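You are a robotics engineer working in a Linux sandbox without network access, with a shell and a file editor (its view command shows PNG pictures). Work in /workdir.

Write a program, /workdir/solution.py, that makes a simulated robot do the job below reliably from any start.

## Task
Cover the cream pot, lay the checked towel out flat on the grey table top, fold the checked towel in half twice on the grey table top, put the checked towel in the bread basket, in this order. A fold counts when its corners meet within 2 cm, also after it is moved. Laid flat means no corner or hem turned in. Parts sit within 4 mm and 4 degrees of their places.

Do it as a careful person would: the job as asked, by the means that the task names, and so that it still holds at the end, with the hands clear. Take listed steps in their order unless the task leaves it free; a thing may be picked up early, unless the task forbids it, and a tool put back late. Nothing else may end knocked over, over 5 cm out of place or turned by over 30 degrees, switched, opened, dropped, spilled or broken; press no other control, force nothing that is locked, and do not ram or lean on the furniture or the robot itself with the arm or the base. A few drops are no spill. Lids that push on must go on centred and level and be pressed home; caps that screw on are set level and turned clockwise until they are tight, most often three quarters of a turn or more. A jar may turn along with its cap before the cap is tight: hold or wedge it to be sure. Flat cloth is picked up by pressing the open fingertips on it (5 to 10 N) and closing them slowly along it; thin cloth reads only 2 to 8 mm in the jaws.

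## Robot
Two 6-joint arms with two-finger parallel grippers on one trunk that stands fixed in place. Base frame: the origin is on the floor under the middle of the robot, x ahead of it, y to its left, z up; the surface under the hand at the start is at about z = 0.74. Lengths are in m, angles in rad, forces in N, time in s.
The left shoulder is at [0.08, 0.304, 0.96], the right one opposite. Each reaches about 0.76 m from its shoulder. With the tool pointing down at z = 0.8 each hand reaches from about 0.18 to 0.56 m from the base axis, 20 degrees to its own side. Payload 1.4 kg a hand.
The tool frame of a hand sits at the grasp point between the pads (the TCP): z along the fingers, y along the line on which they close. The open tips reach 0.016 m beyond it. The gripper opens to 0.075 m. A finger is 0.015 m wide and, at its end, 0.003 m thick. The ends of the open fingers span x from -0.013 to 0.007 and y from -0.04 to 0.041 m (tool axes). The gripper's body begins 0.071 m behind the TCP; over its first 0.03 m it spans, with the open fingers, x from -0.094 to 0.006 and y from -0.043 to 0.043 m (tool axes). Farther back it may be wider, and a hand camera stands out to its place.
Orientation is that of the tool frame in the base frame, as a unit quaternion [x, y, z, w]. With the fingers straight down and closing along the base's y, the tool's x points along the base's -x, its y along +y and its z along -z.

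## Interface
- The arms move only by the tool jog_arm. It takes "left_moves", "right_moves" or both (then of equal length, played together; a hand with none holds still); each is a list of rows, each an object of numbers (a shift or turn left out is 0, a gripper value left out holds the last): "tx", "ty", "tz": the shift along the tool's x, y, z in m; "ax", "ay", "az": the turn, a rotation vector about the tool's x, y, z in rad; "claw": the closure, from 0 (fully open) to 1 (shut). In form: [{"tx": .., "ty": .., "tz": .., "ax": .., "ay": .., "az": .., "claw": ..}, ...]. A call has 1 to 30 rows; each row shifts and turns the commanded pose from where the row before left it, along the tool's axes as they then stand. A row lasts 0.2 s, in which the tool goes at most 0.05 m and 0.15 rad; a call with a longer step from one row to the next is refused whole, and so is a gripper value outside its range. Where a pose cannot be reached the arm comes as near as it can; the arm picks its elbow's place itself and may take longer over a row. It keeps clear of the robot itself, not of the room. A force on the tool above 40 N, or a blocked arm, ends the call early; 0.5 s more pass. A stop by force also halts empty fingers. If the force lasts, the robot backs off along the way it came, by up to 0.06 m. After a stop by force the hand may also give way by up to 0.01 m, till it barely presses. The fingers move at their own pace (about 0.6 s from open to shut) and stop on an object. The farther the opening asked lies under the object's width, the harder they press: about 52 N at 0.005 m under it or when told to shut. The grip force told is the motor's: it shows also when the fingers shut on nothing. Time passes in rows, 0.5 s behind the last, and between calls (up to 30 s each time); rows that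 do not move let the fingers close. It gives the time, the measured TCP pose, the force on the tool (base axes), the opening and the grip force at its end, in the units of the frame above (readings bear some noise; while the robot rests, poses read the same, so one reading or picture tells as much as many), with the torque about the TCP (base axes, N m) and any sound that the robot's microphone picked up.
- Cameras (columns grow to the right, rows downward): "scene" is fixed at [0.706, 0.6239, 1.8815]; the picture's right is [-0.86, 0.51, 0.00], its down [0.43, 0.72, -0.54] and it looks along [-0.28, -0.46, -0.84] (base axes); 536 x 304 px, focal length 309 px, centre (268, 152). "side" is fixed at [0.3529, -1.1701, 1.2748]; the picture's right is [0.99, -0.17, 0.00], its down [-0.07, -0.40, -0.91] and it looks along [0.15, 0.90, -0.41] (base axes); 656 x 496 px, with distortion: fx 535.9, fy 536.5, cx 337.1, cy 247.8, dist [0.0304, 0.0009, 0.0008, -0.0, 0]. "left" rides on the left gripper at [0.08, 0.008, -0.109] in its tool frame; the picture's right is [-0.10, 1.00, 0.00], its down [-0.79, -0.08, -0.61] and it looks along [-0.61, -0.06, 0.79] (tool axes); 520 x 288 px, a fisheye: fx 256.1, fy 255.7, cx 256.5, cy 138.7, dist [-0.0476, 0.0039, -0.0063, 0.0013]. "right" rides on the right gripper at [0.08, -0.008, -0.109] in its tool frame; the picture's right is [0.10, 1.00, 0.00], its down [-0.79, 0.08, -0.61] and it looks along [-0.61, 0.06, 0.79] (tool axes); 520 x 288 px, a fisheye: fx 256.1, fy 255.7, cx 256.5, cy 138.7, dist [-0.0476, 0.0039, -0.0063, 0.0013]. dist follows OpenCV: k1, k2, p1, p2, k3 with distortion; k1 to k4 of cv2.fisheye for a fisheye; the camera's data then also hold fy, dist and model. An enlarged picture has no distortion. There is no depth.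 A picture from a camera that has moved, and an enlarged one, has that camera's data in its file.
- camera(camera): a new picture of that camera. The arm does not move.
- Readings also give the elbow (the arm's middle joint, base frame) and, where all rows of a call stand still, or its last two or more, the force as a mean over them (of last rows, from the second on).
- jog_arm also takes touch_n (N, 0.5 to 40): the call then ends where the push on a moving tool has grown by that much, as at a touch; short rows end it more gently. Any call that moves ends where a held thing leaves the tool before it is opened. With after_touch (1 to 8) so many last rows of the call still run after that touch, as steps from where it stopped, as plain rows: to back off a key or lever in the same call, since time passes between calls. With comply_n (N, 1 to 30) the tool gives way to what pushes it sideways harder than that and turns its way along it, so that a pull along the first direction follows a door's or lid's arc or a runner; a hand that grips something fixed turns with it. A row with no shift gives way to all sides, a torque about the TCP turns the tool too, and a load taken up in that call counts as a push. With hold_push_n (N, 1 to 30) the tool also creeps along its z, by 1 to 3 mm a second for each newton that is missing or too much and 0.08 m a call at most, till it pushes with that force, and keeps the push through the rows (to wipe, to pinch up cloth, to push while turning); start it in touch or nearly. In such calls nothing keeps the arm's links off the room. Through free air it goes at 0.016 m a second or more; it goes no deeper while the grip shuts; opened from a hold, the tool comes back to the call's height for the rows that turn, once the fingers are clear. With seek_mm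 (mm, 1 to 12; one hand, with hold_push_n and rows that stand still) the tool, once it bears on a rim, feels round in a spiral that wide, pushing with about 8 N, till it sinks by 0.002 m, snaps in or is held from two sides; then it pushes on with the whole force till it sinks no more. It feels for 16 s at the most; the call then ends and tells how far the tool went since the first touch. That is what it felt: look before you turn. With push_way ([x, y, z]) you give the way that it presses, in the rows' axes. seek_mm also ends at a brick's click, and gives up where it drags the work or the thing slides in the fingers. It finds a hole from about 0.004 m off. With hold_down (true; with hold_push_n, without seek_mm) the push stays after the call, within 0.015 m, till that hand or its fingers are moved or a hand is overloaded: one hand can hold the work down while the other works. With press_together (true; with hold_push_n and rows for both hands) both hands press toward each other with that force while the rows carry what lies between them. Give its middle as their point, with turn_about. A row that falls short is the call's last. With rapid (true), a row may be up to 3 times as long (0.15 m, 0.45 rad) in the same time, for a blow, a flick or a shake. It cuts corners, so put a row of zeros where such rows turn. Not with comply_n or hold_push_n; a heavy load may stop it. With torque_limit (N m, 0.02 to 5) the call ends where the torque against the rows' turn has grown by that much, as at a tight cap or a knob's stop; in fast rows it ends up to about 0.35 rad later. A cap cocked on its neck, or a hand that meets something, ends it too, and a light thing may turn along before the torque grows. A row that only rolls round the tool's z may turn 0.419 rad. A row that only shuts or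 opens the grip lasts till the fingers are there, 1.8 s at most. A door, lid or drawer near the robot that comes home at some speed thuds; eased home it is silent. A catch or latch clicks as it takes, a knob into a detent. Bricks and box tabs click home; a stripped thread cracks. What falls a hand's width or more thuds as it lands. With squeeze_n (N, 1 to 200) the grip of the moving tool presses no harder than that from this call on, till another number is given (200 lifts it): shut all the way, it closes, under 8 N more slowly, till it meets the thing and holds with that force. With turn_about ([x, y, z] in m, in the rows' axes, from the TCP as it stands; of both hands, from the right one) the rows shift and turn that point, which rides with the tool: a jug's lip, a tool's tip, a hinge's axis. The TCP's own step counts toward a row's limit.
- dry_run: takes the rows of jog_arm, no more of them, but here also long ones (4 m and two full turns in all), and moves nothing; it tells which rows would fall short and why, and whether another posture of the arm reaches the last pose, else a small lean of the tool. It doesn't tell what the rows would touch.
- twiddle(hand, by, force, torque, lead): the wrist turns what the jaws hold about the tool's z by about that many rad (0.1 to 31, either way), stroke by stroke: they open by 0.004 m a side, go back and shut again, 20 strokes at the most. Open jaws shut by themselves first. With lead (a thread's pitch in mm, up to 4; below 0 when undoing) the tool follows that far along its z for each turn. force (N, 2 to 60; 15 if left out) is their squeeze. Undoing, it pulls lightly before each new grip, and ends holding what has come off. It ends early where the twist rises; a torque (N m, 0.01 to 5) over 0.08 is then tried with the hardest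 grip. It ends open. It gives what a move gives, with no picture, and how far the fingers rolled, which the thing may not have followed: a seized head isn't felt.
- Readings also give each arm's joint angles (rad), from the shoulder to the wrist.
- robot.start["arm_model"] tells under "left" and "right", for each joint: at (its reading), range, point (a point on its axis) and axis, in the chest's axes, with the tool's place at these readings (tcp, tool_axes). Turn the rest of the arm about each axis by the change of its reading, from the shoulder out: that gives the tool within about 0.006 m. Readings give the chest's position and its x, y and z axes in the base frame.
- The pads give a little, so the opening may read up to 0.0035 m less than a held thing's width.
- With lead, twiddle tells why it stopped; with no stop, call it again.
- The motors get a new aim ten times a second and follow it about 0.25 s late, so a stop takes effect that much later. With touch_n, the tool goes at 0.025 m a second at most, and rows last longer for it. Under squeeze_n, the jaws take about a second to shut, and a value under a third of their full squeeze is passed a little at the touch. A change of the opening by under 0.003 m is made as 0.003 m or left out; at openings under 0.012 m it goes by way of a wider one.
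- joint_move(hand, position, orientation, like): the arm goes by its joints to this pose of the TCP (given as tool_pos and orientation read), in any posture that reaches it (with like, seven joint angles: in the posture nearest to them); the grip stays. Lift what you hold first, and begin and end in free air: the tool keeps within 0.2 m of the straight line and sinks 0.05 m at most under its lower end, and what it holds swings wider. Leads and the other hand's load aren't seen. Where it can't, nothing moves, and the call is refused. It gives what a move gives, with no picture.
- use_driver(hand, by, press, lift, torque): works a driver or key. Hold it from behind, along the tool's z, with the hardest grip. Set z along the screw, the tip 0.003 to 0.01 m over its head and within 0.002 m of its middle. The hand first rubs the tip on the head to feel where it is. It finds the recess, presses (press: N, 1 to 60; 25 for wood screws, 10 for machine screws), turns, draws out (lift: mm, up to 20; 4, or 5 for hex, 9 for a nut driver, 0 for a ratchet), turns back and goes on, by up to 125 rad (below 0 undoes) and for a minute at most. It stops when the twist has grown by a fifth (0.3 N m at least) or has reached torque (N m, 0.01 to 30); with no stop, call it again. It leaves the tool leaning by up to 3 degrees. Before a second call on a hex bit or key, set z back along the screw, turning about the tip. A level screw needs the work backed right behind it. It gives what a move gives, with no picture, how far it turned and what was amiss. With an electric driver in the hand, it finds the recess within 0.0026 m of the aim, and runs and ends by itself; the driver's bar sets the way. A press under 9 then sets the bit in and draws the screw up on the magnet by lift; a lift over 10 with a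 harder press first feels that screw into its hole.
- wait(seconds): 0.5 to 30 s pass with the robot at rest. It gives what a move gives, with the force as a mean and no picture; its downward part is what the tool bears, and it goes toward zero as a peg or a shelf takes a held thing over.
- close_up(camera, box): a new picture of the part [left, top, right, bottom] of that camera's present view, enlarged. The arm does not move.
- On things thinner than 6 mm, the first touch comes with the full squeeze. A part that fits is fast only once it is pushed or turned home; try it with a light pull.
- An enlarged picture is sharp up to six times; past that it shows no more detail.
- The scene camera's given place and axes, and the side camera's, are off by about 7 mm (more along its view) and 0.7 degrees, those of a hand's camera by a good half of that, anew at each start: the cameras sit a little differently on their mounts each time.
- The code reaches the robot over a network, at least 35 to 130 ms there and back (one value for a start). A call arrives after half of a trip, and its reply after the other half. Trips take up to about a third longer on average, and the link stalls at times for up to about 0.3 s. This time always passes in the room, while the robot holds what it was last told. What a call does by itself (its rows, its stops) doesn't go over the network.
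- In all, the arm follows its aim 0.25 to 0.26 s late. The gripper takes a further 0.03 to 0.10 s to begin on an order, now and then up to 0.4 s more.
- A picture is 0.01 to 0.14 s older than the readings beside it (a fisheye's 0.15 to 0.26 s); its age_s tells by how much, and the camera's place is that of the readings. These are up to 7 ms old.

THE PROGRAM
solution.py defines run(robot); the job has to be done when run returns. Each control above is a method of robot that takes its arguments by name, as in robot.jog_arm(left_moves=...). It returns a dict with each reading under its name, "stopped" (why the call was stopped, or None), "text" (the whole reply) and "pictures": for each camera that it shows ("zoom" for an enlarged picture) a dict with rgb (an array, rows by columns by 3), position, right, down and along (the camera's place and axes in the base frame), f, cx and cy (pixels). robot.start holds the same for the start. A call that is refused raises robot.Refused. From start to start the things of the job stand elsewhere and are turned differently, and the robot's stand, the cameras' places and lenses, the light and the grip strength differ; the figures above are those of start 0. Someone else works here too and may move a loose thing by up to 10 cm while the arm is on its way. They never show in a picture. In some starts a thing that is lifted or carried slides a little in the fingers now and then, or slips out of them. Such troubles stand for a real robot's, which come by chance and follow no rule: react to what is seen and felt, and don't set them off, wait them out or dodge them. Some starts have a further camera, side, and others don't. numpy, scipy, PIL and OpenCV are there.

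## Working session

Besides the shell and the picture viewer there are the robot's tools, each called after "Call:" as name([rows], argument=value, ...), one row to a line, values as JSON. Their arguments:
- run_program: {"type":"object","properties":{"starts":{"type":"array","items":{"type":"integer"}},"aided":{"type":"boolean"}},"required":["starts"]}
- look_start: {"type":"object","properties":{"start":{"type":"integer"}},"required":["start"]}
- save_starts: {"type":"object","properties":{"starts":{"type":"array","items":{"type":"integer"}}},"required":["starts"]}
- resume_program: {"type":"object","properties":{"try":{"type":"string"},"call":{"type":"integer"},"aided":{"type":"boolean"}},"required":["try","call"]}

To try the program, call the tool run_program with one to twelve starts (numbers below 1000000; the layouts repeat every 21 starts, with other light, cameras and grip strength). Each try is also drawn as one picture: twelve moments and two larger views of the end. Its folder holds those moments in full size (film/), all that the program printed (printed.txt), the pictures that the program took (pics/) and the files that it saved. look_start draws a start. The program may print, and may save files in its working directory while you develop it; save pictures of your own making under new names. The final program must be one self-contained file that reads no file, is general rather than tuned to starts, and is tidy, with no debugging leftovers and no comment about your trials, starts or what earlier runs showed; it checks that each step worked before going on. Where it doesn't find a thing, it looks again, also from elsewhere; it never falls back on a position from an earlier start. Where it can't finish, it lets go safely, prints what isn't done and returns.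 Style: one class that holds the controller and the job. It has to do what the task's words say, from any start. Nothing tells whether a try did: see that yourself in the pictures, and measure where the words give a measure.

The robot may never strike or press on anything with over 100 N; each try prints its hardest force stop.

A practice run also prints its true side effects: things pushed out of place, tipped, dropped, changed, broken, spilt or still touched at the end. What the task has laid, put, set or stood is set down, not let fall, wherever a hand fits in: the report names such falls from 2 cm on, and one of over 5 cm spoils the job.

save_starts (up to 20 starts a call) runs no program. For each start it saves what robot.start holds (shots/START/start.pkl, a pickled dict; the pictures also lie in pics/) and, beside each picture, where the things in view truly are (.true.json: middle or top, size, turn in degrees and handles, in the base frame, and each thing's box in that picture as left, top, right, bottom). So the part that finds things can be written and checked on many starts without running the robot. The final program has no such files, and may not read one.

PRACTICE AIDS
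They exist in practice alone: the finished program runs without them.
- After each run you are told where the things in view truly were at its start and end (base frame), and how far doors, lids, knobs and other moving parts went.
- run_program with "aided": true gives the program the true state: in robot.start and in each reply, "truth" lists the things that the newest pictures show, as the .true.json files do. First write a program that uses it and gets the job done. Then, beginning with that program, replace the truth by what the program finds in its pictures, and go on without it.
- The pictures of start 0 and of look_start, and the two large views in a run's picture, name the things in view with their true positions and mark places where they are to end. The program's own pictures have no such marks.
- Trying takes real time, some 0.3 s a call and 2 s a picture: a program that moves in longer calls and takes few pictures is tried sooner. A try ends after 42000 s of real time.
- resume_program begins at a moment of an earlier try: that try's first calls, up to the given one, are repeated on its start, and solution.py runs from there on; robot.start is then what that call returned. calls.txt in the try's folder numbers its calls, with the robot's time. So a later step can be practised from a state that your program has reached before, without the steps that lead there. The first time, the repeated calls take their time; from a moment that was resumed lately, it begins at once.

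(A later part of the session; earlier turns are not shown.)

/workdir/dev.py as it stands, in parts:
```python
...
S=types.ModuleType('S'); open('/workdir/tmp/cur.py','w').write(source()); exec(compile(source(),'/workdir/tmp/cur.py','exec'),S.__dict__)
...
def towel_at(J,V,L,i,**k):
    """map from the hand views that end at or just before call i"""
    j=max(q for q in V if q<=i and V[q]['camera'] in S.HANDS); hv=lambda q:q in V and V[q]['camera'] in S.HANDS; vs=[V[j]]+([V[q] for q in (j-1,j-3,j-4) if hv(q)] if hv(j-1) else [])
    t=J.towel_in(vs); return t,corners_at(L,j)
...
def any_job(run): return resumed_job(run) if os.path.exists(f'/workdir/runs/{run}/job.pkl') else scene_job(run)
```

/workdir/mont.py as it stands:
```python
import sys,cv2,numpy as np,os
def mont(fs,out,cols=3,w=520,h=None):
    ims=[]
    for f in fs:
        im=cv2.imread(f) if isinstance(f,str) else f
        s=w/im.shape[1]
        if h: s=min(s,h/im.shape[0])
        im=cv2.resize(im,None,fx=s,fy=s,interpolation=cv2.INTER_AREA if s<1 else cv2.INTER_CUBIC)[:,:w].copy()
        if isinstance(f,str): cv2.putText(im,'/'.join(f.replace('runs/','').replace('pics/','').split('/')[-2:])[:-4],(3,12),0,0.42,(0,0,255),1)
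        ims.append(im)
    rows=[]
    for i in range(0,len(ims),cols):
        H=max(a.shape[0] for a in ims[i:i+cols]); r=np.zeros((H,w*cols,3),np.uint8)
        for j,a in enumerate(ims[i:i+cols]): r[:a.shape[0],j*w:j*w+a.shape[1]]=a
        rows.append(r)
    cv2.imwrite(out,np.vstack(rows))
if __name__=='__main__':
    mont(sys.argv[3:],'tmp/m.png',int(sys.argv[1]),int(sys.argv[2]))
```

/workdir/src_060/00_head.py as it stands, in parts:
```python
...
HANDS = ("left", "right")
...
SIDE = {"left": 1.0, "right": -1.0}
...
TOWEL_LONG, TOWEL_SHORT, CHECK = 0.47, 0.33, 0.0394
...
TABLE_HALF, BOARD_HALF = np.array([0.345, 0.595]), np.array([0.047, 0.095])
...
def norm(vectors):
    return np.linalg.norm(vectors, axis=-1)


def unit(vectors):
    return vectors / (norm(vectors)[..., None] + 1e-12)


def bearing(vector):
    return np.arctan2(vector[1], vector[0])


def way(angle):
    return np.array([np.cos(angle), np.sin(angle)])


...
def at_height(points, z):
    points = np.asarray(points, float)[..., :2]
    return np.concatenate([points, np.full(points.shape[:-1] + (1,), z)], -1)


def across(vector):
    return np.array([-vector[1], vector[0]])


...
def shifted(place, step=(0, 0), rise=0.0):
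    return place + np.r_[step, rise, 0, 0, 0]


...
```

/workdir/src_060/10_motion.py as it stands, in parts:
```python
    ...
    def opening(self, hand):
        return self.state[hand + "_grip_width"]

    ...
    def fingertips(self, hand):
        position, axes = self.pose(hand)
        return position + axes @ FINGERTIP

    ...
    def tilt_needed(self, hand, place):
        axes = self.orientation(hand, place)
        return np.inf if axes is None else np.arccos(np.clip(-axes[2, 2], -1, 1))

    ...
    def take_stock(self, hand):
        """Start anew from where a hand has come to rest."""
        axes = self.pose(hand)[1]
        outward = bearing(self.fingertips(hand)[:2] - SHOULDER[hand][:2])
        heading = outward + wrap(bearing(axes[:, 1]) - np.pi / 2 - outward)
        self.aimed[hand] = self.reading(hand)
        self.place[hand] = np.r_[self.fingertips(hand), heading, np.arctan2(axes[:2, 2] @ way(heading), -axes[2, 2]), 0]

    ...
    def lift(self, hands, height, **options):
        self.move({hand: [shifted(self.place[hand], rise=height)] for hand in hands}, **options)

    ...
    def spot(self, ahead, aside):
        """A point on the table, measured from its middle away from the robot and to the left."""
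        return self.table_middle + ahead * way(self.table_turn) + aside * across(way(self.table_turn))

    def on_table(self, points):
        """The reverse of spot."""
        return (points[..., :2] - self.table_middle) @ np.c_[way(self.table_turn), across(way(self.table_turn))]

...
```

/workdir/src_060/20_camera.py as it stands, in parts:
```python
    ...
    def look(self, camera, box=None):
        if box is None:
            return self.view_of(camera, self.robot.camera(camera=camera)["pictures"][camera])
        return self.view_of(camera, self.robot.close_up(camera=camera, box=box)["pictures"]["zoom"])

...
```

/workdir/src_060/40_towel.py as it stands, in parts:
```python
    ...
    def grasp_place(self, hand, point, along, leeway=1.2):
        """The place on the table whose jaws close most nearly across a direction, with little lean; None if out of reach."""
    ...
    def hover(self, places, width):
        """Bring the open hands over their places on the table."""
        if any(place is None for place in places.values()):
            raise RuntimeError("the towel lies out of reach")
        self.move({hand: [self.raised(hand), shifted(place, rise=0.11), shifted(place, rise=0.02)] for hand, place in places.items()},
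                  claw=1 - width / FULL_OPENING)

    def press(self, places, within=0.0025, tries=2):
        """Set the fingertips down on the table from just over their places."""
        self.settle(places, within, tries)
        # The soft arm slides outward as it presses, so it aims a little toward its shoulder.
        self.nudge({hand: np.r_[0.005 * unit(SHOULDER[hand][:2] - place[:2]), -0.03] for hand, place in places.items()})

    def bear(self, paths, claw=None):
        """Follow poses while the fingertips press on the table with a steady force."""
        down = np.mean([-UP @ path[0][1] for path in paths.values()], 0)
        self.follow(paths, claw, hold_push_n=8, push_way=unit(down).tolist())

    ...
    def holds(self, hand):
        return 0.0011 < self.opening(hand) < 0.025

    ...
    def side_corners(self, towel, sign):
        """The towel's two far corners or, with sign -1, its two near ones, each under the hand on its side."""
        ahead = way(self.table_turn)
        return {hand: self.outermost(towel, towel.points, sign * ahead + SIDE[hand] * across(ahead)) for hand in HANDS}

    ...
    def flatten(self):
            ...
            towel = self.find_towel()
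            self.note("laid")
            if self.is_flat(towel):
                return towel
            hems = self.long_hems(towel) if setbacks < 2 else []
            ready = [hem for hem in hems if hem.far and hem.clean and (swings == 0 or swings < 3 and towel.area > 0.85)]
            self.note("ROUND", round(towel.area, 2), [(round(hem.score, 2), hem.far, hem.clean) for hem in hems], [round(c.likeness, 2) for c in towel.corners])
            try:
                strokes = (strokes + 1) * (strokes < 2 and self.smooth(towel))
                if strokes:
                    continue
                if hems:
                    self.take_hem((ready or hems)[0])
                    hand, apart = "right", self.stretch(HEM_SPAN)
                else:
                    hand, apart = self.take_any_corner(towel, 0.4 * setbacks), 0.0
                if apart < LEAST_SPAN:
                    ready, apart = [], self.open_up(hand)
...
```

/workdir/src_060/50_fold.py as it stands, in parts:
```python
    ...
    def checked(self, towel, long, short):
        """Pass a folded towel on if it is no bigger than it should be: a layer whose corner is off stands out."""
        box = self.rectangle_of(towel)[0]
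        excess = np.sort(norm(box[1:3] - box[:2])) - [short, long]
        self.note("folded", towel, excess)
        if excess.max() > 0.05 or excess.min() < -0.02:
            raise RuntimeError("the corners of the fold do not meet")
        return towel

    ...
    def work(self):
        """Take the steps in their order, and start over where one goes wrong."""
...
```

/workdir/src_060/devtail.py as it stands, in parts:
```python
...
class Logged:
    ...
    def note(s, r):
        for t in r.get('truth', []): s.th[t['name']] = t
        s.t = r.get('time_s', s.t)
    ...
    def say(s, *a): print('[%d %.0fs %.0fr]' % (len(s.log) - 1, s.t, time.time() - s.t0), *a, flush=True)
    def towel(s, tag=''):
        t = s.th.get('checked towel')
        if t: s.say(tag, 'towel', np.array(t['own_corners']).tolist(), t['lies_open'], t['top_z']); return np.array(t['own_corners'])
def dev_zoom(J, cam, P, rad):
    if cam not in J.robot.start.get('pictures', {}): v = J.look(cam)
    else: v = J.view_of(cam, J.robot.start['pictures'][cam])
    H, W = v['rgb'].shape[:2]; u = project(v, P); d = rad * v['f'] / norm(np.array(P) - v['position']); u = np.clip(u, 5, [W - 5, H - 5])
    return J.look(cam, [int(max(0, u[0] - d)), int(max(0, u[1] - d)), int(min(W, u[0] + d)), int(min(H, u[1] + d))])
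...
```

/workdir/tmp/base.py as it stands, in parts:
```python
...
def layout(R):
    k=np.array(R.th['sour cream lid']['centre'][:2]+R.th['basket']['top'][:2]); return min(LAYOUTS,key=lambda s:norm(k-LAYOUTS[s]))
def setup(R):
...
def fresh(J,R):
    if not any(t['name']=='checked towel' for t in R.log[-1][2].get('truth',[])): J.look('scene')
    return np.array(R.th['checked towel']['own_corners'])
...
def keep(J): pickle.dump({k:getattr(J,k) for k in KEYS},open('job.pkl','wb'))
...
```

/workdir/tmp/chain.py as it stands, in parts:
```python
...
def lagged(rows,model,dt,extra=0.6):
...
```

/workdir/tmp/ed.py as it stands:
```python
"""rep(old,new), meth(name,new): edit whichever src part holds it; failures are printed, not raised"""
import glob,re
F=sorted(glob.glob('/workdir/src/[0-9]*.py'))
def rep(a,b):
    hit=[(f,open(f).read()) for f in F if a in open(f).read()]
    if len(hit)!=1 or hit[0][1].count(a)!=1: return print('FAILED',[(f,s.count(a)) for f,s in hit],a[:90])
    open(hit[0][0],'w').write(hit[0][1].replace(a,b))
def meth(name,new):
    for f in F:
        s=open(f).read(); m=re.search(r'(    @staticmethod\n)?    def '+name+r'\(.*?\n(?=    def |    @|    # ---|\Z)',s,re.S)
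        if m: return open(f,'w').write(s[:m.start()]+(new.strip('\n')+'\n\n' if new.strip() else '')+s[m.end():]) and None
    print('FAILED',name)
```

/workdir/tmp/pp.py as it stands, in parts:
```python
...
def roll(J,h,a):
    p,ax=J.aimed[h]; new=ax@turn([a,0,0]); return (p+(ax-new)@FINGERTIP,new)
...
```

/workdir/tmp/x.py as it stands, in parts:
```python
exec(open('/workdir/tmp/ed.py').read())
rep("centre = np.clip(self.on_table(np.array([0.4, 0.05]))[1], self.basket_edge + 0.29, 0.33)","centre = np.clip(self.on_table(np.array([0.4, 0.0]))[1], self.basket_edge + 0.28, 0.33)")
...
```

```bash
cd /workdir; export OMP_NUM_THREADS=1; cat tmp/p4.py; grep -h -A1 "flat?" runs/034_start105/out.txt runs/034_start123/out.txt runs/034_start113/out.txt| grep -v "^--" | cut -c1-200 | sed 's/\[[0-9]* [0-9]*s [0-9]*r\]   TRUE/      TRUE/' | paste - - | cut -c1-260; python3 tmp/p4.py 034 5 105:170,182,194,252,264,276,305,317,329,358 123:175,235,247,259,290 120:177,189,249,308,320
```

```text
import sys; sys.path.insert(0,'.')
from dev import *
ims=[]; cols=int(sys.argv[2])
for a in sys.argv[3:]:
    s,ii=a.split(':'); J,V,L=any_job(f'{sys.argv[1]}_start{s}')
    for i in ii.split(','):
        try:
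            t,C=towel_at(J,V,L,int(i)); ims.append(label(show_towel(t,pts=C),f'{s}:{i} a={t.area:.2f}'))
        except RuntimeError as e: print(s,i,e)
mont(ims,'tmp/m.png',cols,1560//cols)
[71 90s 318r] flat? 0.252 [0.326 0.155 0.298 0.103] [0.07  0.044 0.019 0.029] [-0.008 -0.055 -0.227 -0.224]	      TRUE sides [102. 136.  78. 125.] z [ 1.  1. 39.  1.] x [-228. -232. -183. -128.]
[140 212s 1570r] flat? 0.679 [0.026 0.126 0.016 0.098] [0.016 0.021 0.047 0.031] [-0.038 -0.056 -0.26  -0.27 ]	      TRUE sides [200. 454. 229. 444.] z [1. 1. 1. 1.] x [-257. -273.  -44.  -57.]
[170 262s 1962r] flat? 0.848 [ 0.003  0.068 -0.004  0.046] [0.024 0.022 0.032 0.014] [-0.016 -0.04  -0.302 -0.3  ]	      TRUE sides [261. 473. 275. 468.] z [ 4.  1. 10.  1.] x [-301. -300.  -25.  -40.]
[182 280s 2060r] flat? 0.828 [-0.006  0.109  0.004  0.026] [0.025 0.058 0.004 0.004] [-0.036 -0.12  -0.34  -0.34 ]	      TRUE sides [248. 468. 334. 473.] z [-30.  -2.   3.   1.] x [-367. -369.  -35. -121.]
[194 296s 2141r] flat? 0.778 [-0.012  0.08  -0.006  0.08 ] [0.006 0.006 0.007 0.003] [-0.09 -0.09 -0.34 -0.34]	      TRUE sides [277. 474. 273. 475.] z [-66. -66.   4.   1.] x [-357. -354.  -90.  -88.]
[223 340s 2454r] flat? 0.781 [-0.009  0.068  0.018  0.111] [0.031 0.013 0.009 0.027] [-0.064 -0.036 -0.298 -0.282]	      TRUE sides [198. 476. 151. 463.] z [ 1.  2. 21.  3.] x [ -33.  -63. -212. -231.]
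[252 399s 2910r] flat? 0.973 [ 0.001  0.046 -0.012  0.007] [0.033 0.022 0.017 0.003] [ 0.008 -0.02  -0.304 -0.314]	      TRUE sides [284. 463. 333. 478.] z [1. 1. 4. 2.] x [ -17.   18. -314. -301.]
[264 417s 2997r] flat? 1.012 [-0.006  0.021 -0.007  0.007] [0.029 0.006 0.019 0.003] [ 0.01  -0.034 -0.34  -0.31 ]	      TRUE sides [335. 471. 330. 471.] z [2. 1. 4. 2.] x [ -33.   19. -309. -365.]
[276 436s 3093r] flat? 0.924 [-0.006  0.063 -0.016  0.01 ] [0.053 0.014 0.018 0.004] [-0.018 -0.076 -0.34  -0.334]	      TRUE sides [301. 473. 331. 477.] z [1. 3. 3. 1.] x [ -76.   -8. -335. -374.]
[305 484s 3620r] flat? 0.969 [ 0.004  0.04  -0.01   0.006] [0.008 0.024 0.019 0.017] [-0.008 -0.026 -0.316 -0.332]	      TRUE sides [286. 465. 325. 477.] z [1. 5. 1. 2.] x [ -26.   -6. -331. -312.]
[317 503s 3717r] flat? 0.973 [-0.008  0.034 -0.008  0.002] [0.027 0.013 0.013 0.005] [-0.004 -0.046 -0.34  -0.33 ]	      TRUE sides [331. 475. 327. 469.] z [1. 5. 1. 1.] x [ -44.   -3. -329. -373.]
[329 522s 3809r] flat? 0.914 [-0.009  0.083 -0.014 -0.   ] [0.082 0.009 0.009 0.005] [ 0.    -0.1   -0.34  -0.322]	      TRUE sides [283. 476. 331. 466.] z [  1.   5.   2. -65.] x [ -99.    1. -322. -364.]
[358 572s 4303r] flat? 0.943 [ 0.018  0.046 -0.01  -0.003] [0.046 0.018 0.013 0.004] [ 0.012 -0.032 -0.316 -0.318]	      TRUE sides [280. 450. 321. 478.] z [ 1. 23.  1.  2.] x [ -31.   -1. -319. -311.]
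[73 93s 328r] flat? 0.235 [0.349 0.112 0.303 0.148] [0.04  0.046 0.012 0.076] [-0.04  -0.009 -0.227 -0.213]	      TRUE sides [124. 126.  74. 146.] z [ 1.  1. 41. 11.] x [-231. -210. -171. -122.]
[144 226s 1928r] flat? 0.665 [0.02  0.136 0.026 0.084] [0.009 0.053 0.008 0.004] [-0.037 -0.089 -0.283 -0.283]	      TRUE sides [191. 449. 244. 453.] z [1. 1. 1. 1.] x [-284. -280.  -36.  -92.]
[175 273s 2285r] flat? 0.98 [0.031 0.02  0.01  0.001] [0.022 0.023 0.012 0.009] [-0.001 -0.019 -0.329 -0.329]	      TRUE sides [309. 467. 325. 451.] z [1. 6. 1. 2.] x [-327. -324.   -0.  -18.]
[205 320s 2616r] flat? 0.74 [0.007 0.103 0.014 0.089] [0.011 0.02  0.026 0.017] [-0.037 -0.05  -0.277 -0.277]	      TRUE sides [179. 467. 160. 463.] z [1. 1. 3. 4.] x [ -50.  -44. -203. -229.]
[235 372s 3001r] flat? 0.912 [0.017 0.051 0.009 0.001] [0.048 0.01  0.015 0.006] [-0.005 -0.022 -0.301 -0.334]	      TRUE sides [273. 457. 322. 469.] z [ 5.  1. 11. 11.] x [ -23.   -7. -329. -297.]
[247 391s 3098r] flat? 0.953 [ 0.002  0.037  0.01  -0.004] [0.032 0.017 0.007 0.005] [ 0.001 -0.05  -0.341 -0.332]	      TRUE sides [325. 470. 327. 463.] z [ 4.  1. 11. 10.] x [ -50.   -0. -326. -373.]
[259 410s 3214r] flat? 0.892 [ 0.001  0.103 -0.006 -0.003] [0.099 0.007 0.008 0.008] [ 0.002 -0.112 -0.331 -0.322]	      TRUE sides [281. 472. 329. 464.] z [  1.   1.  11. -76.] x [-112.    3. -316. -369.]
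[290 460s 3702r] flat? 0.823 [0.018 0.065 0.012 0.042] [0.049 0.002 0.017 0.018] [-0.017 -0.026 -0.291 -0.304]	      TRUE sides [258. 458. 294. 467.] z [3. 1. 9. 6.] x [ -28.   -8. -301. -286.]
[302 479s 3815r] flat? 0.731 [0.008 0.099 0.014 0.038] [0.054 0.008 0.004 0.012] [-0.049 -0.112 -0.341 -0.339]	      TRUE sides [260. 470. 332. 464.] z [  2.   1.   5. -11.] x [-113.  -48. -378. -370.]
[331 527s 4228r] flat? 0.661 [0.007 0.095 0.068 0.122] [0.045 0.003 0.039 0.029] [-0.051 -0.062 -0.29  -0.259]	      TRUE sides [177. 447. 202. 464.] z [24.  6.  1.  1.] x [-240. -252.  -50.  -65.]
[361 580s 4654r] flat? 0.981 [0.02  0.006 0.007 0.015] [0.012 0.009 0.021 0.019] [-0.005 -0.009 -0.333 -0.32 ]	      TRUE sides [325. 473. 309. 464.] z [ 1. 12.  1.  2.] x [-336. -315.   -6.  -10.]
[89 116s 393r] flat? 0.219 [0.341 0.142 0.302 0.155] [0.036 0.056 0.063 0.032] [-0.061 -0.047 -0.235 -0.231]	      TRUE sides [108. 142. 105. 107.] z [ 1.  1. 52. 19.] x [-269. -203. -165. -180.]
[193 316s 2818r] flat? 0.361 [0.125 0.135 0.045 0.252] [0.028 0.113 0.156 0.003] [-0.201 -0.121 -0.307 -0.273]	      TRUE sides [258. 303. 204. 371.] z [1. 1. 7. 1.] x [-263. -170. -280.  -61.]
[238 395s 3703r] flat? 0.542 [0.054 0.002 0.153 0.207] [0.065 0.003 0.072 0.145] [ 0.013  0.025 -0.281 -0.105]	      TRUE sides [332. 342.  55. 420.] z [ 1.  5. 11.  1.] x [-279.  -53. -107.   23.]
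[292 494s 4827r] flat? 0.704 [-0.008  0.106  0.009  0.129] [0.035 0.002 0.02  0.011] [-0.033 -0.041 -0.265 -0.233]	      TRUE sides [224. 453. 234. 469.] z [6. 1. 1. 1.] x [-263. -265.  -32.  -39.]
[321 548s 5232r] flat? 1.017 [ 0.004 -0.008 -0.007  0.026] [0.003 0.006 0.018 0.022] [-0.013 -0.003 -0.341 -0.317]	      TRUE sides [333. 476. 315. 469.] z [ 5.  4.  1. 10.] x [-340. -318.   -3.   -7.]
[333 565s 5320r] flat? 0.98 [-0.003 -0.005 -0.002  0.043] [0.046 0.006 0.006 0.01 ] [-0.053 -0.003 -0.337 -0.339]	      TRUE sides [333. 468. 311. 474.] z [  5. -33.   1.   9.] x [-334. -360.  -53.   -3.]
```

View /workdir/tmp/m.png

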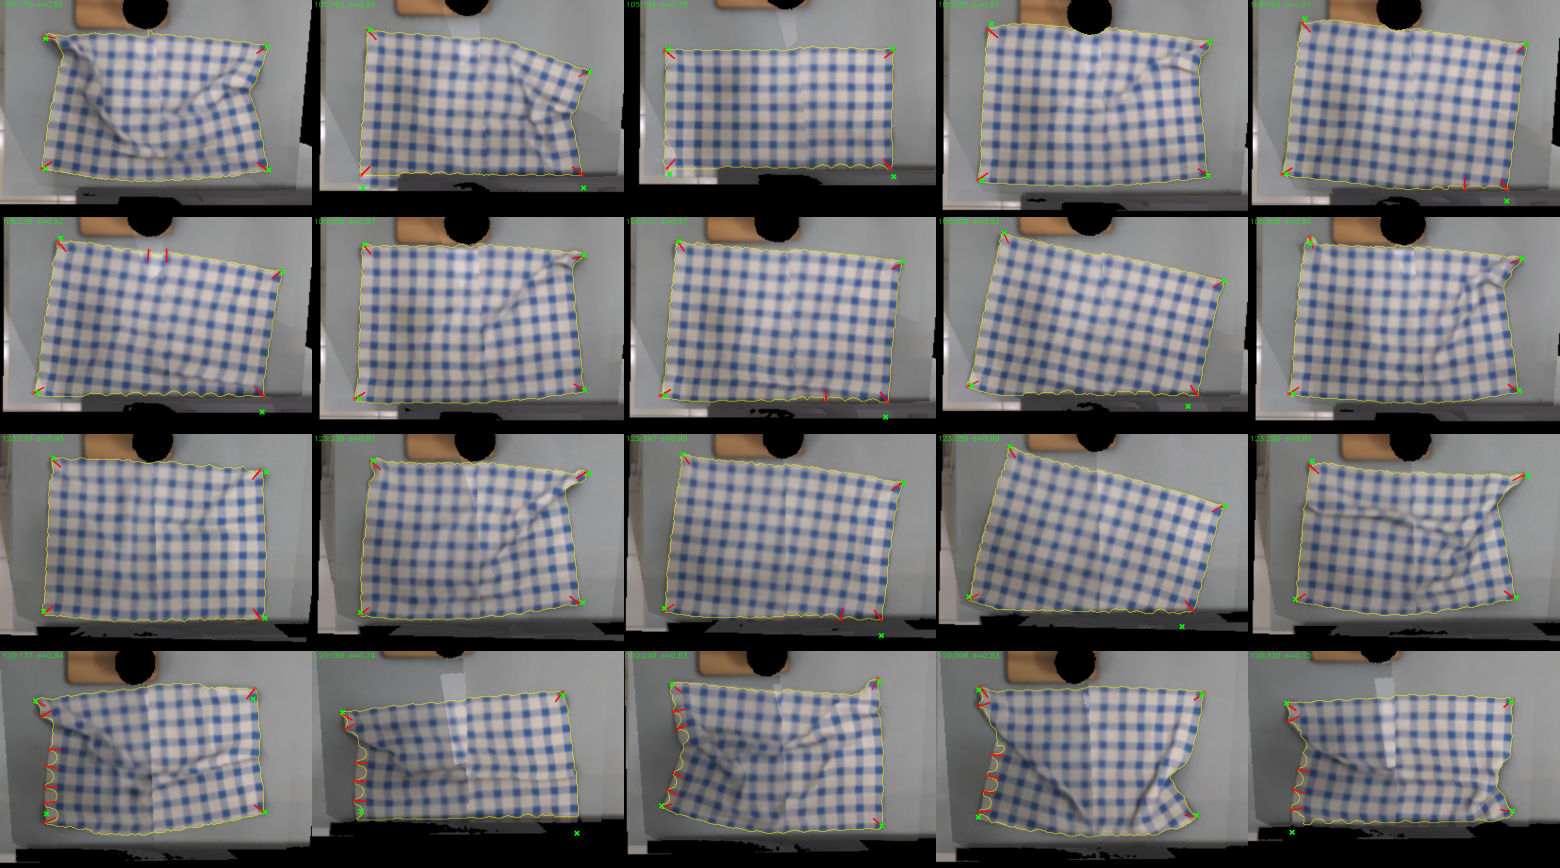

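```bash
cd /workdir; cat > tmp/t1.py <<'E'
exec(open('/workdir/tmp/ed.py').read())
meth('smooth','''
    def slide(self, strokes):
        """Drag the cloth under closed fingertips, each by a step that ends at a place."""
        places = {hand: shifted(end, -step) for hand, (end, step) in strokes.items()}
        self.note("slide", strokes)
        self.hover(places, 0)
        self.press(places, 0.004, 1)
        self.bear({hand: [(self.aimed[hand][0] + np.r_[share * step, 0], self.aimed[hand][1]) for share in np.r_[0, np.linspace(0, 1, 10), 1]]
                   for hand, (_, step) in strokes.items()})
        self.note("dragged", {hand: (self.fingertips(hand) - places[hand][:3], self.state[hand + "_force"]) for hand in places})
        for hand in places:
            self.take_stock(hand)
        self.lift(places, 0.06)

    def smooth(self, towel):
        """Drag the near ends of the towel's sides out with a fingertip each. Tells whether any lagged."""
        far, near = self.side_corners(towel, 1), self.side_corners(towel, -1)
        hem, strokes = far["left"].tip - far["right"].tip, {}
        if towel.area < 0.78 or abs(norm(hem) - TOWEL_LONG) > 0.035 or not all(
                any(norm(corner.tip - end.tip) < 0.02 for corner in towel.corners) for end in near.values()):
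            return False
        for hand, corner in near.items():
            back, inward = across(unit(hem)), -SIDE[hand] * unit(hem)
            home = far[hand].tip + (TOWEL_SHORT + 0.006) * back
            side = way(bearing(corner.inward) + SIDE[hand] * np.pi / 4)
            for up in np.arange(0.03, 0.11, 0.01) if 0.014 < norm(home - corner.tip) < 0.11 else ():
                start = corner.tip + up * side - 0.025 * SIDE[hand] * across(side)
                step = home - up * back + 0.025 * inward - start
                step += 0.006 * unit(step)
                end = self.grasp_place(hand, start + step, back)
                if end is not None and (abs(self.on_table(end)) < TABLE_HALF - 0.012).all():
                    strokes[hand] = end, step
                    break
        if strokes:
            self.slide(strokes)
        return bool(strokes)

    def draw_back(self, towel):
        """Drag the far corners up to the board again, which pulls out what smoothing has left. Tells whether there was room."""
        far, strokes = self.side_corners(towel, 1), {}
        centre = min(self.on_table(far["left"].tip + far["right"].tip - self.table_middle)[1] / 2, TABLE_HALF[1] - 0.25)
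        for hand, corner in far.items():
            step = self.spot(self.board_edge - 0.008, centre + (TOWEL_LONG / 2 + 0.004) * SIDE[hand]) - corner.tip
            end = self.grasp_place(hand, corner.tip + 0.035 * corner.inward + step, way(self.table_turn))
            if end is None or norm(step) > 0.15:
                return False
            strokes[hand] = end, step
        if max(step @ way(self.table_turn) for _, step in strokes.values()) < 0.018:
            return False
        self.slide(strokes)
        return True
''')
rep('''                strokes = (strokes + 1) * (strokes < 2 and self.smooth(towel))
''','''                strokes = (strokes + 1) * (strokes % 2 and self.draw_back(towel) or strokes < 4 and self.smooth(towel))
''')
rep("if excess.max() > 0.05 or excess.min() < -0.02:","if excess.max() > 0.03 or excess.min() < -0.01:")
E
python3 tmp/t1.py; cat > tmp/t2.py <<'E'
import sys; sys.path.insert(0,'.')
from dev import *
for s,cs in ((105,(182,194,264,276,317,329)),(123,(247,302)),(120,(189,320)),(113,(333,)),(107,(256,)),(119,(233,))):
    J,V,L=any_job(f'034_start{s}'); J.slide=lambda st:print('   ',{h:(J.on_table(e).round(3).tolist(),e[3:5].round(2).tolist(),(d*1000).round().tolist(),round(J.tilt_needed(h,S.shifted(e,-d)),2)) for h,(e,d) in st.items()})
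    for c in cs:
        t,C=towel_at(J,V,L,c); print(s,c,J.draw_back(t))
E
OMP_NUM_THREADS=1 python3 tmp/t2.py
```

```text
    {'left': ([-0.041, 0.506], [-0.0, 0.0], [21.0, 5.0], np.float64(0.0)), 'right': ([-0.03, 0.082], [-0.0, 0.3], [106.0, -5.0], np.float64(0.3))}
105 182 True
    {'left': ([-0.039, 0.543], [-0.0, 0.0], [75.0, -2.0], np.float64(0.0)), 'right': ([-0.037, 0.117], [-0.0, 0.4], [76.0, 2.0], np.float64(0.4))}
105 194 True
    {'left': ([-0.04, 0.498], [-0.0, 0.0], [-25.0, 2.0], np.float64(0.0)), 'right': ([-0.036, 0.072], [-0.0, 0.25], [20.0, -2.0], np.float64(0.25))}
105 264 True
    {'left': ([-0.041, 0.49], [-0.0, 0.0], [1.0, 3.0], np.float64(0.0)), 'right': ([-0.036, 0.062], [-0.0, 0.25], [62.0, -3.0], np.float64(0.25))}
105 276 True
    {'left': ([-0.043, 0.507], [-0.0, 0.0], [-13.0, 1.0], np.float64(0.0)), 'right': ([-0.032, 0.079], [-0.0, 0.3], [32.0, -1.0], np.float64(0.3))}
105 317 True
    {'left': ([-0.046, 0.489], [-0.0, 0.0], [-17.0, 6.0], np.float64(0.0)), 'right': ([-0.031, 0.057], [-0.0, 0.25], [86.0, -6.0], np.float64(0.25))}
105 329 True
    {'left': ([-0.044, 0.499], [-0.02, 0.0], [-16.0, 8.0], np.float64(0.0)), 'right': ([-0.035, 0.07], [-0.02, 0.0], [35.0, -8.0], np.float64(0.0))}
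123 247 True
    {'left': ([-0.044, 0.481], [-0.02, 0.0], [33.0, 9.0], np.float64(0.0)), 'right': ([-0.027, 0.056], [-0.02, 0.0], [98.0, -12.0], np.float64(0.0))}
123 302 True
    {'left': ([-0.033, 0.53], [0.02, 0.0], [101.0, 6.0], np.float64(0.0)), 'right': ([-0.043, 0.104], [0.02, 0.0], [63.0, -4.0], np.float64(0.0))}
120 189 True
    {'left': ([-0.036, 0.493], [0.02, 0.0], [70.0, 1.0], np.float64(0.0)), 'right': ([-0.039, 0.069], [0.02, 0.0], [67.0, 1.0], np.float64(0.0))}
120 320 True
    {'left': ([-0.024, 0.557], [-0.0, 0.0], [51.0, -7.0], np.float64(0.0)), 'right': ([-0.03, 0.127], [-0.0, 0.0], [-1.0, -17.0], np.float64(0.0))}
113 333 True
107 256 False
119 233 False
```

```bash
cd /workdir; cat > tmp/t1.py <<'E'
exec(open('/workdir/tmp/ed.py').read())
rep('''(strokes % 2 and self.draw_back(towel) or strokes < 4 and self.smooth(towel))''','''bool(strokes < 5 and (strokes and self.draw_back(towel) or strokes < 4 and self.smooth(towel)))''')
E
python3 tmp/t1.py
cat > tmp/e8.py <<'E'
class Late(Exception): pass
def mm(x): return (np.array(x)*1000).round().astype(int).tolist()
def pairs(C): return [mm(C[a]-C[b]) for a,b in ((0,3),(1,2),(0,1),(2,3))]
def worst(C,two):
    D=norm((C[:,None]-C)[...,:2]); return round(1000*(D.max() if two else np.sort(D,1)[:,1].max()))
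def experiment(R):
    J=setup(R); n=layout(R); R.say('layout',n); base=J.note
    def note(*a):
        if a[0]=='folded':
            towel=a[1]; C=fresh(J,R); R.say('FOLDED',round(towel.area,3),(a[2]*1000).round(1),'WORST',worst(C,towel.area<.4),'GAP',pairs(C))
            dev_zoom(J,'scene',at_height(towel.points.mean(0),.75),.27 if towel.area>.4 else .17)
            return
        if a[0]=='ridge':
            for h in a[1:]: J.look(h)
            R.say('RIDGE',[round(J.opening(h),4) for h in a[1:]],[J.fingertips(h) for h in a[1:]]); R.towel(); return
        if a[0]=='shot2':
            H=[J.fingertips(h) for h in HANDS if J.holds(h)]
            if H and a[1] in('hangs','down','drawn','tilted'):
                P=np.mean(H,0); P[2]=(P[2]+.74)/2
                for cam in ('side','scene'):
                    if cam in R.start['pictures']: dev_zoom(J,cam,P,.27 if len(H)>1 and a[1]!='tilted' else .2)
            C=fresh(J,R); R.say(*a,'gaps',pairs(C),'at',mm(C),mm(H)); return
        if a[0]=='hanging': return
        base(*a)
        if a[0]=='flat?':
            C=fresh(J,R); R.say('  TRUE sides',(norm(C-np.roll(C,1,0))*1000).round(),'z',((C[:,2]-.74)*1000).round(),'x',(J.on_table(C)[:,0]*1000).round())
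        if a[0]=='COVERED': keep(J)
        if a[0]=='ROUND' and R.t>LIMIT: raise Late()
    J.note=note
    try:
        J.work(); R.say('DONE'); J.survey=lambda:None; J.cover_pot=lambda:None
        while R.t<LIMIT-120: J.work(); R.say('DONE')
    except Late: pass
LIMIT=640
E
./build.sh tmp/base.py tmp/e8.py; cat src/35_lid.py | head -150
```

```text
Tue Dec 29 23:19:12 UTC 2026
    # ------------------------------------------------------------------ covering the pot

    def inspect_pot(self, hand):
        """Look at the pot and its lid from three sides and measure their poses. Tells whether both were found."""
        views, middle = [], (self.pot + self.lid)[:3] / 2
        for swing in (-0.6, 0.6, 0):
            self.regard(hand, middle, 0.13, swing)
            views.append(self.look_at(hand, middle, 0.07 + norm(self.pot[:2] - self.lid[:2]) * 0.6))
        pot, lid = self.blue_things(views)
        if lid is None:
            return False
        if lid[2] < POT_RIM:
            (pot, pot_fits), (lid, lid_fits) = self.fit_round(views, POT, pot, 0.001), self.fit_round(views, LID, lid, 0.2)
            lid_fits *= lid[2] < POT_RIM - 0.025
        else:
            pot = self.pot if norm(self.pot[:2] - pot[:2]) < 0.04 else pot
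            (lid, lid_fits), pot_fits = self.fit_round(views, LID_ON_POT, pot, 0.2), 1
        self.note("inspected", pot, lid, round(pot_fits, 2), round(lid_fits, 2))
        if min(pot_fits, lid_fits) > 0.6 and abs(pot[2] - POT_RIM) < 0.012 and norm(lid[3:]) < 0.5:
            self.pot, self.lid = pot, lid
            return True
        return False

    def covered(self):
        return norm(self.lid[:2] - self.pot[:2]) < 0.013 and abs(self.lid[2] - self.pot[2]) < 0.007 and norm(self.lid[3:]) < 0.07

    def knob_place(self, hand, lid, lean, back=0.0):
        """The place at which the pads close on the knob, with the fingers leaning by so much against the lid's axis."""
        heading = bearing(lid[:2] - SHOULDER[hand][:2])
        place = np.r_[lid[:3] + turn([*lid[3:], 0]) @ (KNOB * UP), heading, lean - lid[3:] @ across(way(heading)), lid[3:] @ way(heading)]
        place[:3] += axes_at(place) @ [0.004, 0, 0.01 - back]
        return place

    def take_lid(self, hand):
        """Grip the lid by its knob and lift it. Returns the fingers' lean against it and its place in the tool's axes."""
        for _ in range(3):
            demands = ((self.lid, 4), (self.pot + [0, 0, 0.02, 0, 0], 2))
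            lean = min(np.arange(0.5, 1.01, 0.025), key=lambda lean: lean + sum(
                weight * (self.orientation(hand, self.knob_place(hand, pose, lean - 0.025), 0) is None) for pose, weight in demands))
            place = self.knob_place(hand, self.lid, lean, 0.04)
            self.move({hand: [shifted(place, rise=0.03), place]}, pace=0.03, claw=0.3)
            self.settle([hand])
            view = self.look_at(hand, self.lid, 0.08)
            lid, fits = self.fit_round([view], LID if self.lid[2] < POT_RIM - 0.015 else LID_ON_POT, self.lid, 0.02)
            self.note("lid near", lid, round(fits, 2), round(lean, 2))
            # The towel may hide the rim from here; then it is enough that the knob shows where it was.
            if fits < 0.7 and self.blue_in(view, 0.27)[silhouette(view, round_body(LID[-2:], self.lid))].mean() > 0.7:
                break
            moved = norm(lid[:3] - self.lid[:3])
            if fits < 0.7 or moved > 0.03:
                raise RuntimeError("the lid is not where it was")
            self.lid = lid
            if moved < 0.008:
                break
        self.move({hand: [self.knob_place(hand, self.lid, lean)]}, pace=0.012)
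        self.settle([hand], 0.0015)
        self.grip([hand], 0)
        self.note("lid grip", self.opening(hand), self.fingertips(hand) - self.place[hand][:3])
        position, axes = self.pose(hand)
        self.lift([hand], 0.03, pace=0.015)
        if not 0.016 < self.opening(hand) < 0.025:
            raise RuntimeError("the jaws do not hold the knob")
        return lean, (self.lid[:3] - position) @ axes * [1, 0, 1]

    def set_lid(self, hand, lean, held, bias):
        """Measure the lid in the jaws, hold it over the pot, measure the pot under it and ease it down."""
        def place_for(point):
            place = np.r_[point, bearing(point - SHOULDER[hand]), lean, 0]
            axes = self.orientation(hand, place)
            place[:3] += (axes_at(place) if axes is None else axes) @ (FINGERTIP - held)
            return place

        def held_pose():
            position, axes = self.pose(hand)
            return np.r_[position + axes @ held, 0, 0]

        aside = across(unit(self.pot[:2] - SHOULDER[hand][:2]))
        place = place_for(self.pot[:3] + np.r_[np.copysign(0.095, aside @ (self.lid - self.pot)[:2]) * aside, 0.03])
        self.move({hand: [shifted(self.place[hand], rise=max(place[2] - self.place[hand][2], 0)), place]}, pace=0.03, rest=2)
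        lid, fits = self.fit_round([self.look_at(hand, held_pose(), 0.06)], LID_IN_HAND, held_pose(), 0.02)
        self.note("lid held", lid, round(fits, 2), (lid - held_pose())[:3] @ self.pose(hand)[1])
        if fits < 0.5 or self.opening(hand) < 0.01:
            raise RuntimeError("the lid has slipped")
        held = held + (lid - held_pose())[:3] @ self.pose(hand)[1]
        for _ in range(3):
            seat = place_for(self.pot[:3] + np.r_[bias, 0])
            self.move({hand: [shifted(seat, rise=0.037), shifted(seat, rise=0.027)]}, pace=0.02)
            self.settle([hand], 0.001, 2)
            pot, fits = self.fit_round([self.look_at(hand, self.pot, 0.065)], POT, self.pot, 0.001, 0.001, round_body(LID, held_pose()))
            self.note("pot near", pot, round(fits, 2), (pot - self.pot)[:3] * 1000)
            moved = norm(pot - self.pot)
            if fits < (0.5 if moved > 0.005 else 0.1):
                raise RuntimeError("the pot is not where it was")
            self.pot = pot
            if moved < 0.005:
                break
        seat = place_for(self.pot[:3] + np.r_[bias, 0])
        for rise in (0.023, 0.02, 0.016, 0.012, 0.009, 0.006, 0.003, 0, -0.003):
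            self.place[hand] = shifted(seat, rise=rise)
            self.settle([hand], 0, 1)
            self.note("lid down", (self.fingertips(hand) - seat[:3]) * 1000)
            if rise < 0.005 and self.fingertips(hand)[2] > self.place[hand][2] + 0.0045:
                break
        self.lid = self.pot.copy()

    def cover_pot(self):
        bias, home = np.zeros(2), None
        for _ in range(8):
            hand = min(HANDS, key=lambda hand: norm(self.lid[:3] - SHOULDER[hand]))
            self.park(OTHER[hand])
            if not self.inspect_pot(hand):
                self.search_pot(hand)
                continue
            if self.covered():
                return self.park(hand)
            if self.lid[2] > POT_RIM - 0.015:
                # A lid that catches on the rim has to go toward its low side.
                bias = bias / 2 - 0.002 * unit(across(self.lid[3:]))
            else:
                home = self.lid
            try:
                self.set_lid(hand, *self.take_lid(hand), bias)
            except RuntimeError as setback:
                self.note("TROUBLE lid", setback)
                if self.holds(hand):
                    self.lid = self.lid if home is None else home
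                    self.move({hand: [shifted(self.knob_place(hand, self.lid, self.place[hand][4]), rise=rise) for rise in (0.08, 0.002)]}, pace=0.02)
            self.take_stock(hand)
            self.grip([hand], 0.05)
            back = -0.04 * axes_at(self.place[hand])[:, 2]
            self.move({hand: [shifted(self.place[hand], back[:2], back[2] + 0.005)]}, pace=0.02)
        raise RuntimeError("the lid does not sit on the pot")

    def search_pot(self, hand):
        """Look for the pot and its lid from higher up and all round where they were."""
        views = [self.look("scene")]
        for swing in (-0.7, 0, 0.7):
            self.regard(hand, self.pot[:3], 0.2, swing)
            views.append(self.look(hand))
        pot, lid = self.blue_things(views)
        if lid is not None:
            self.pot, self.lid = pot, lid
```

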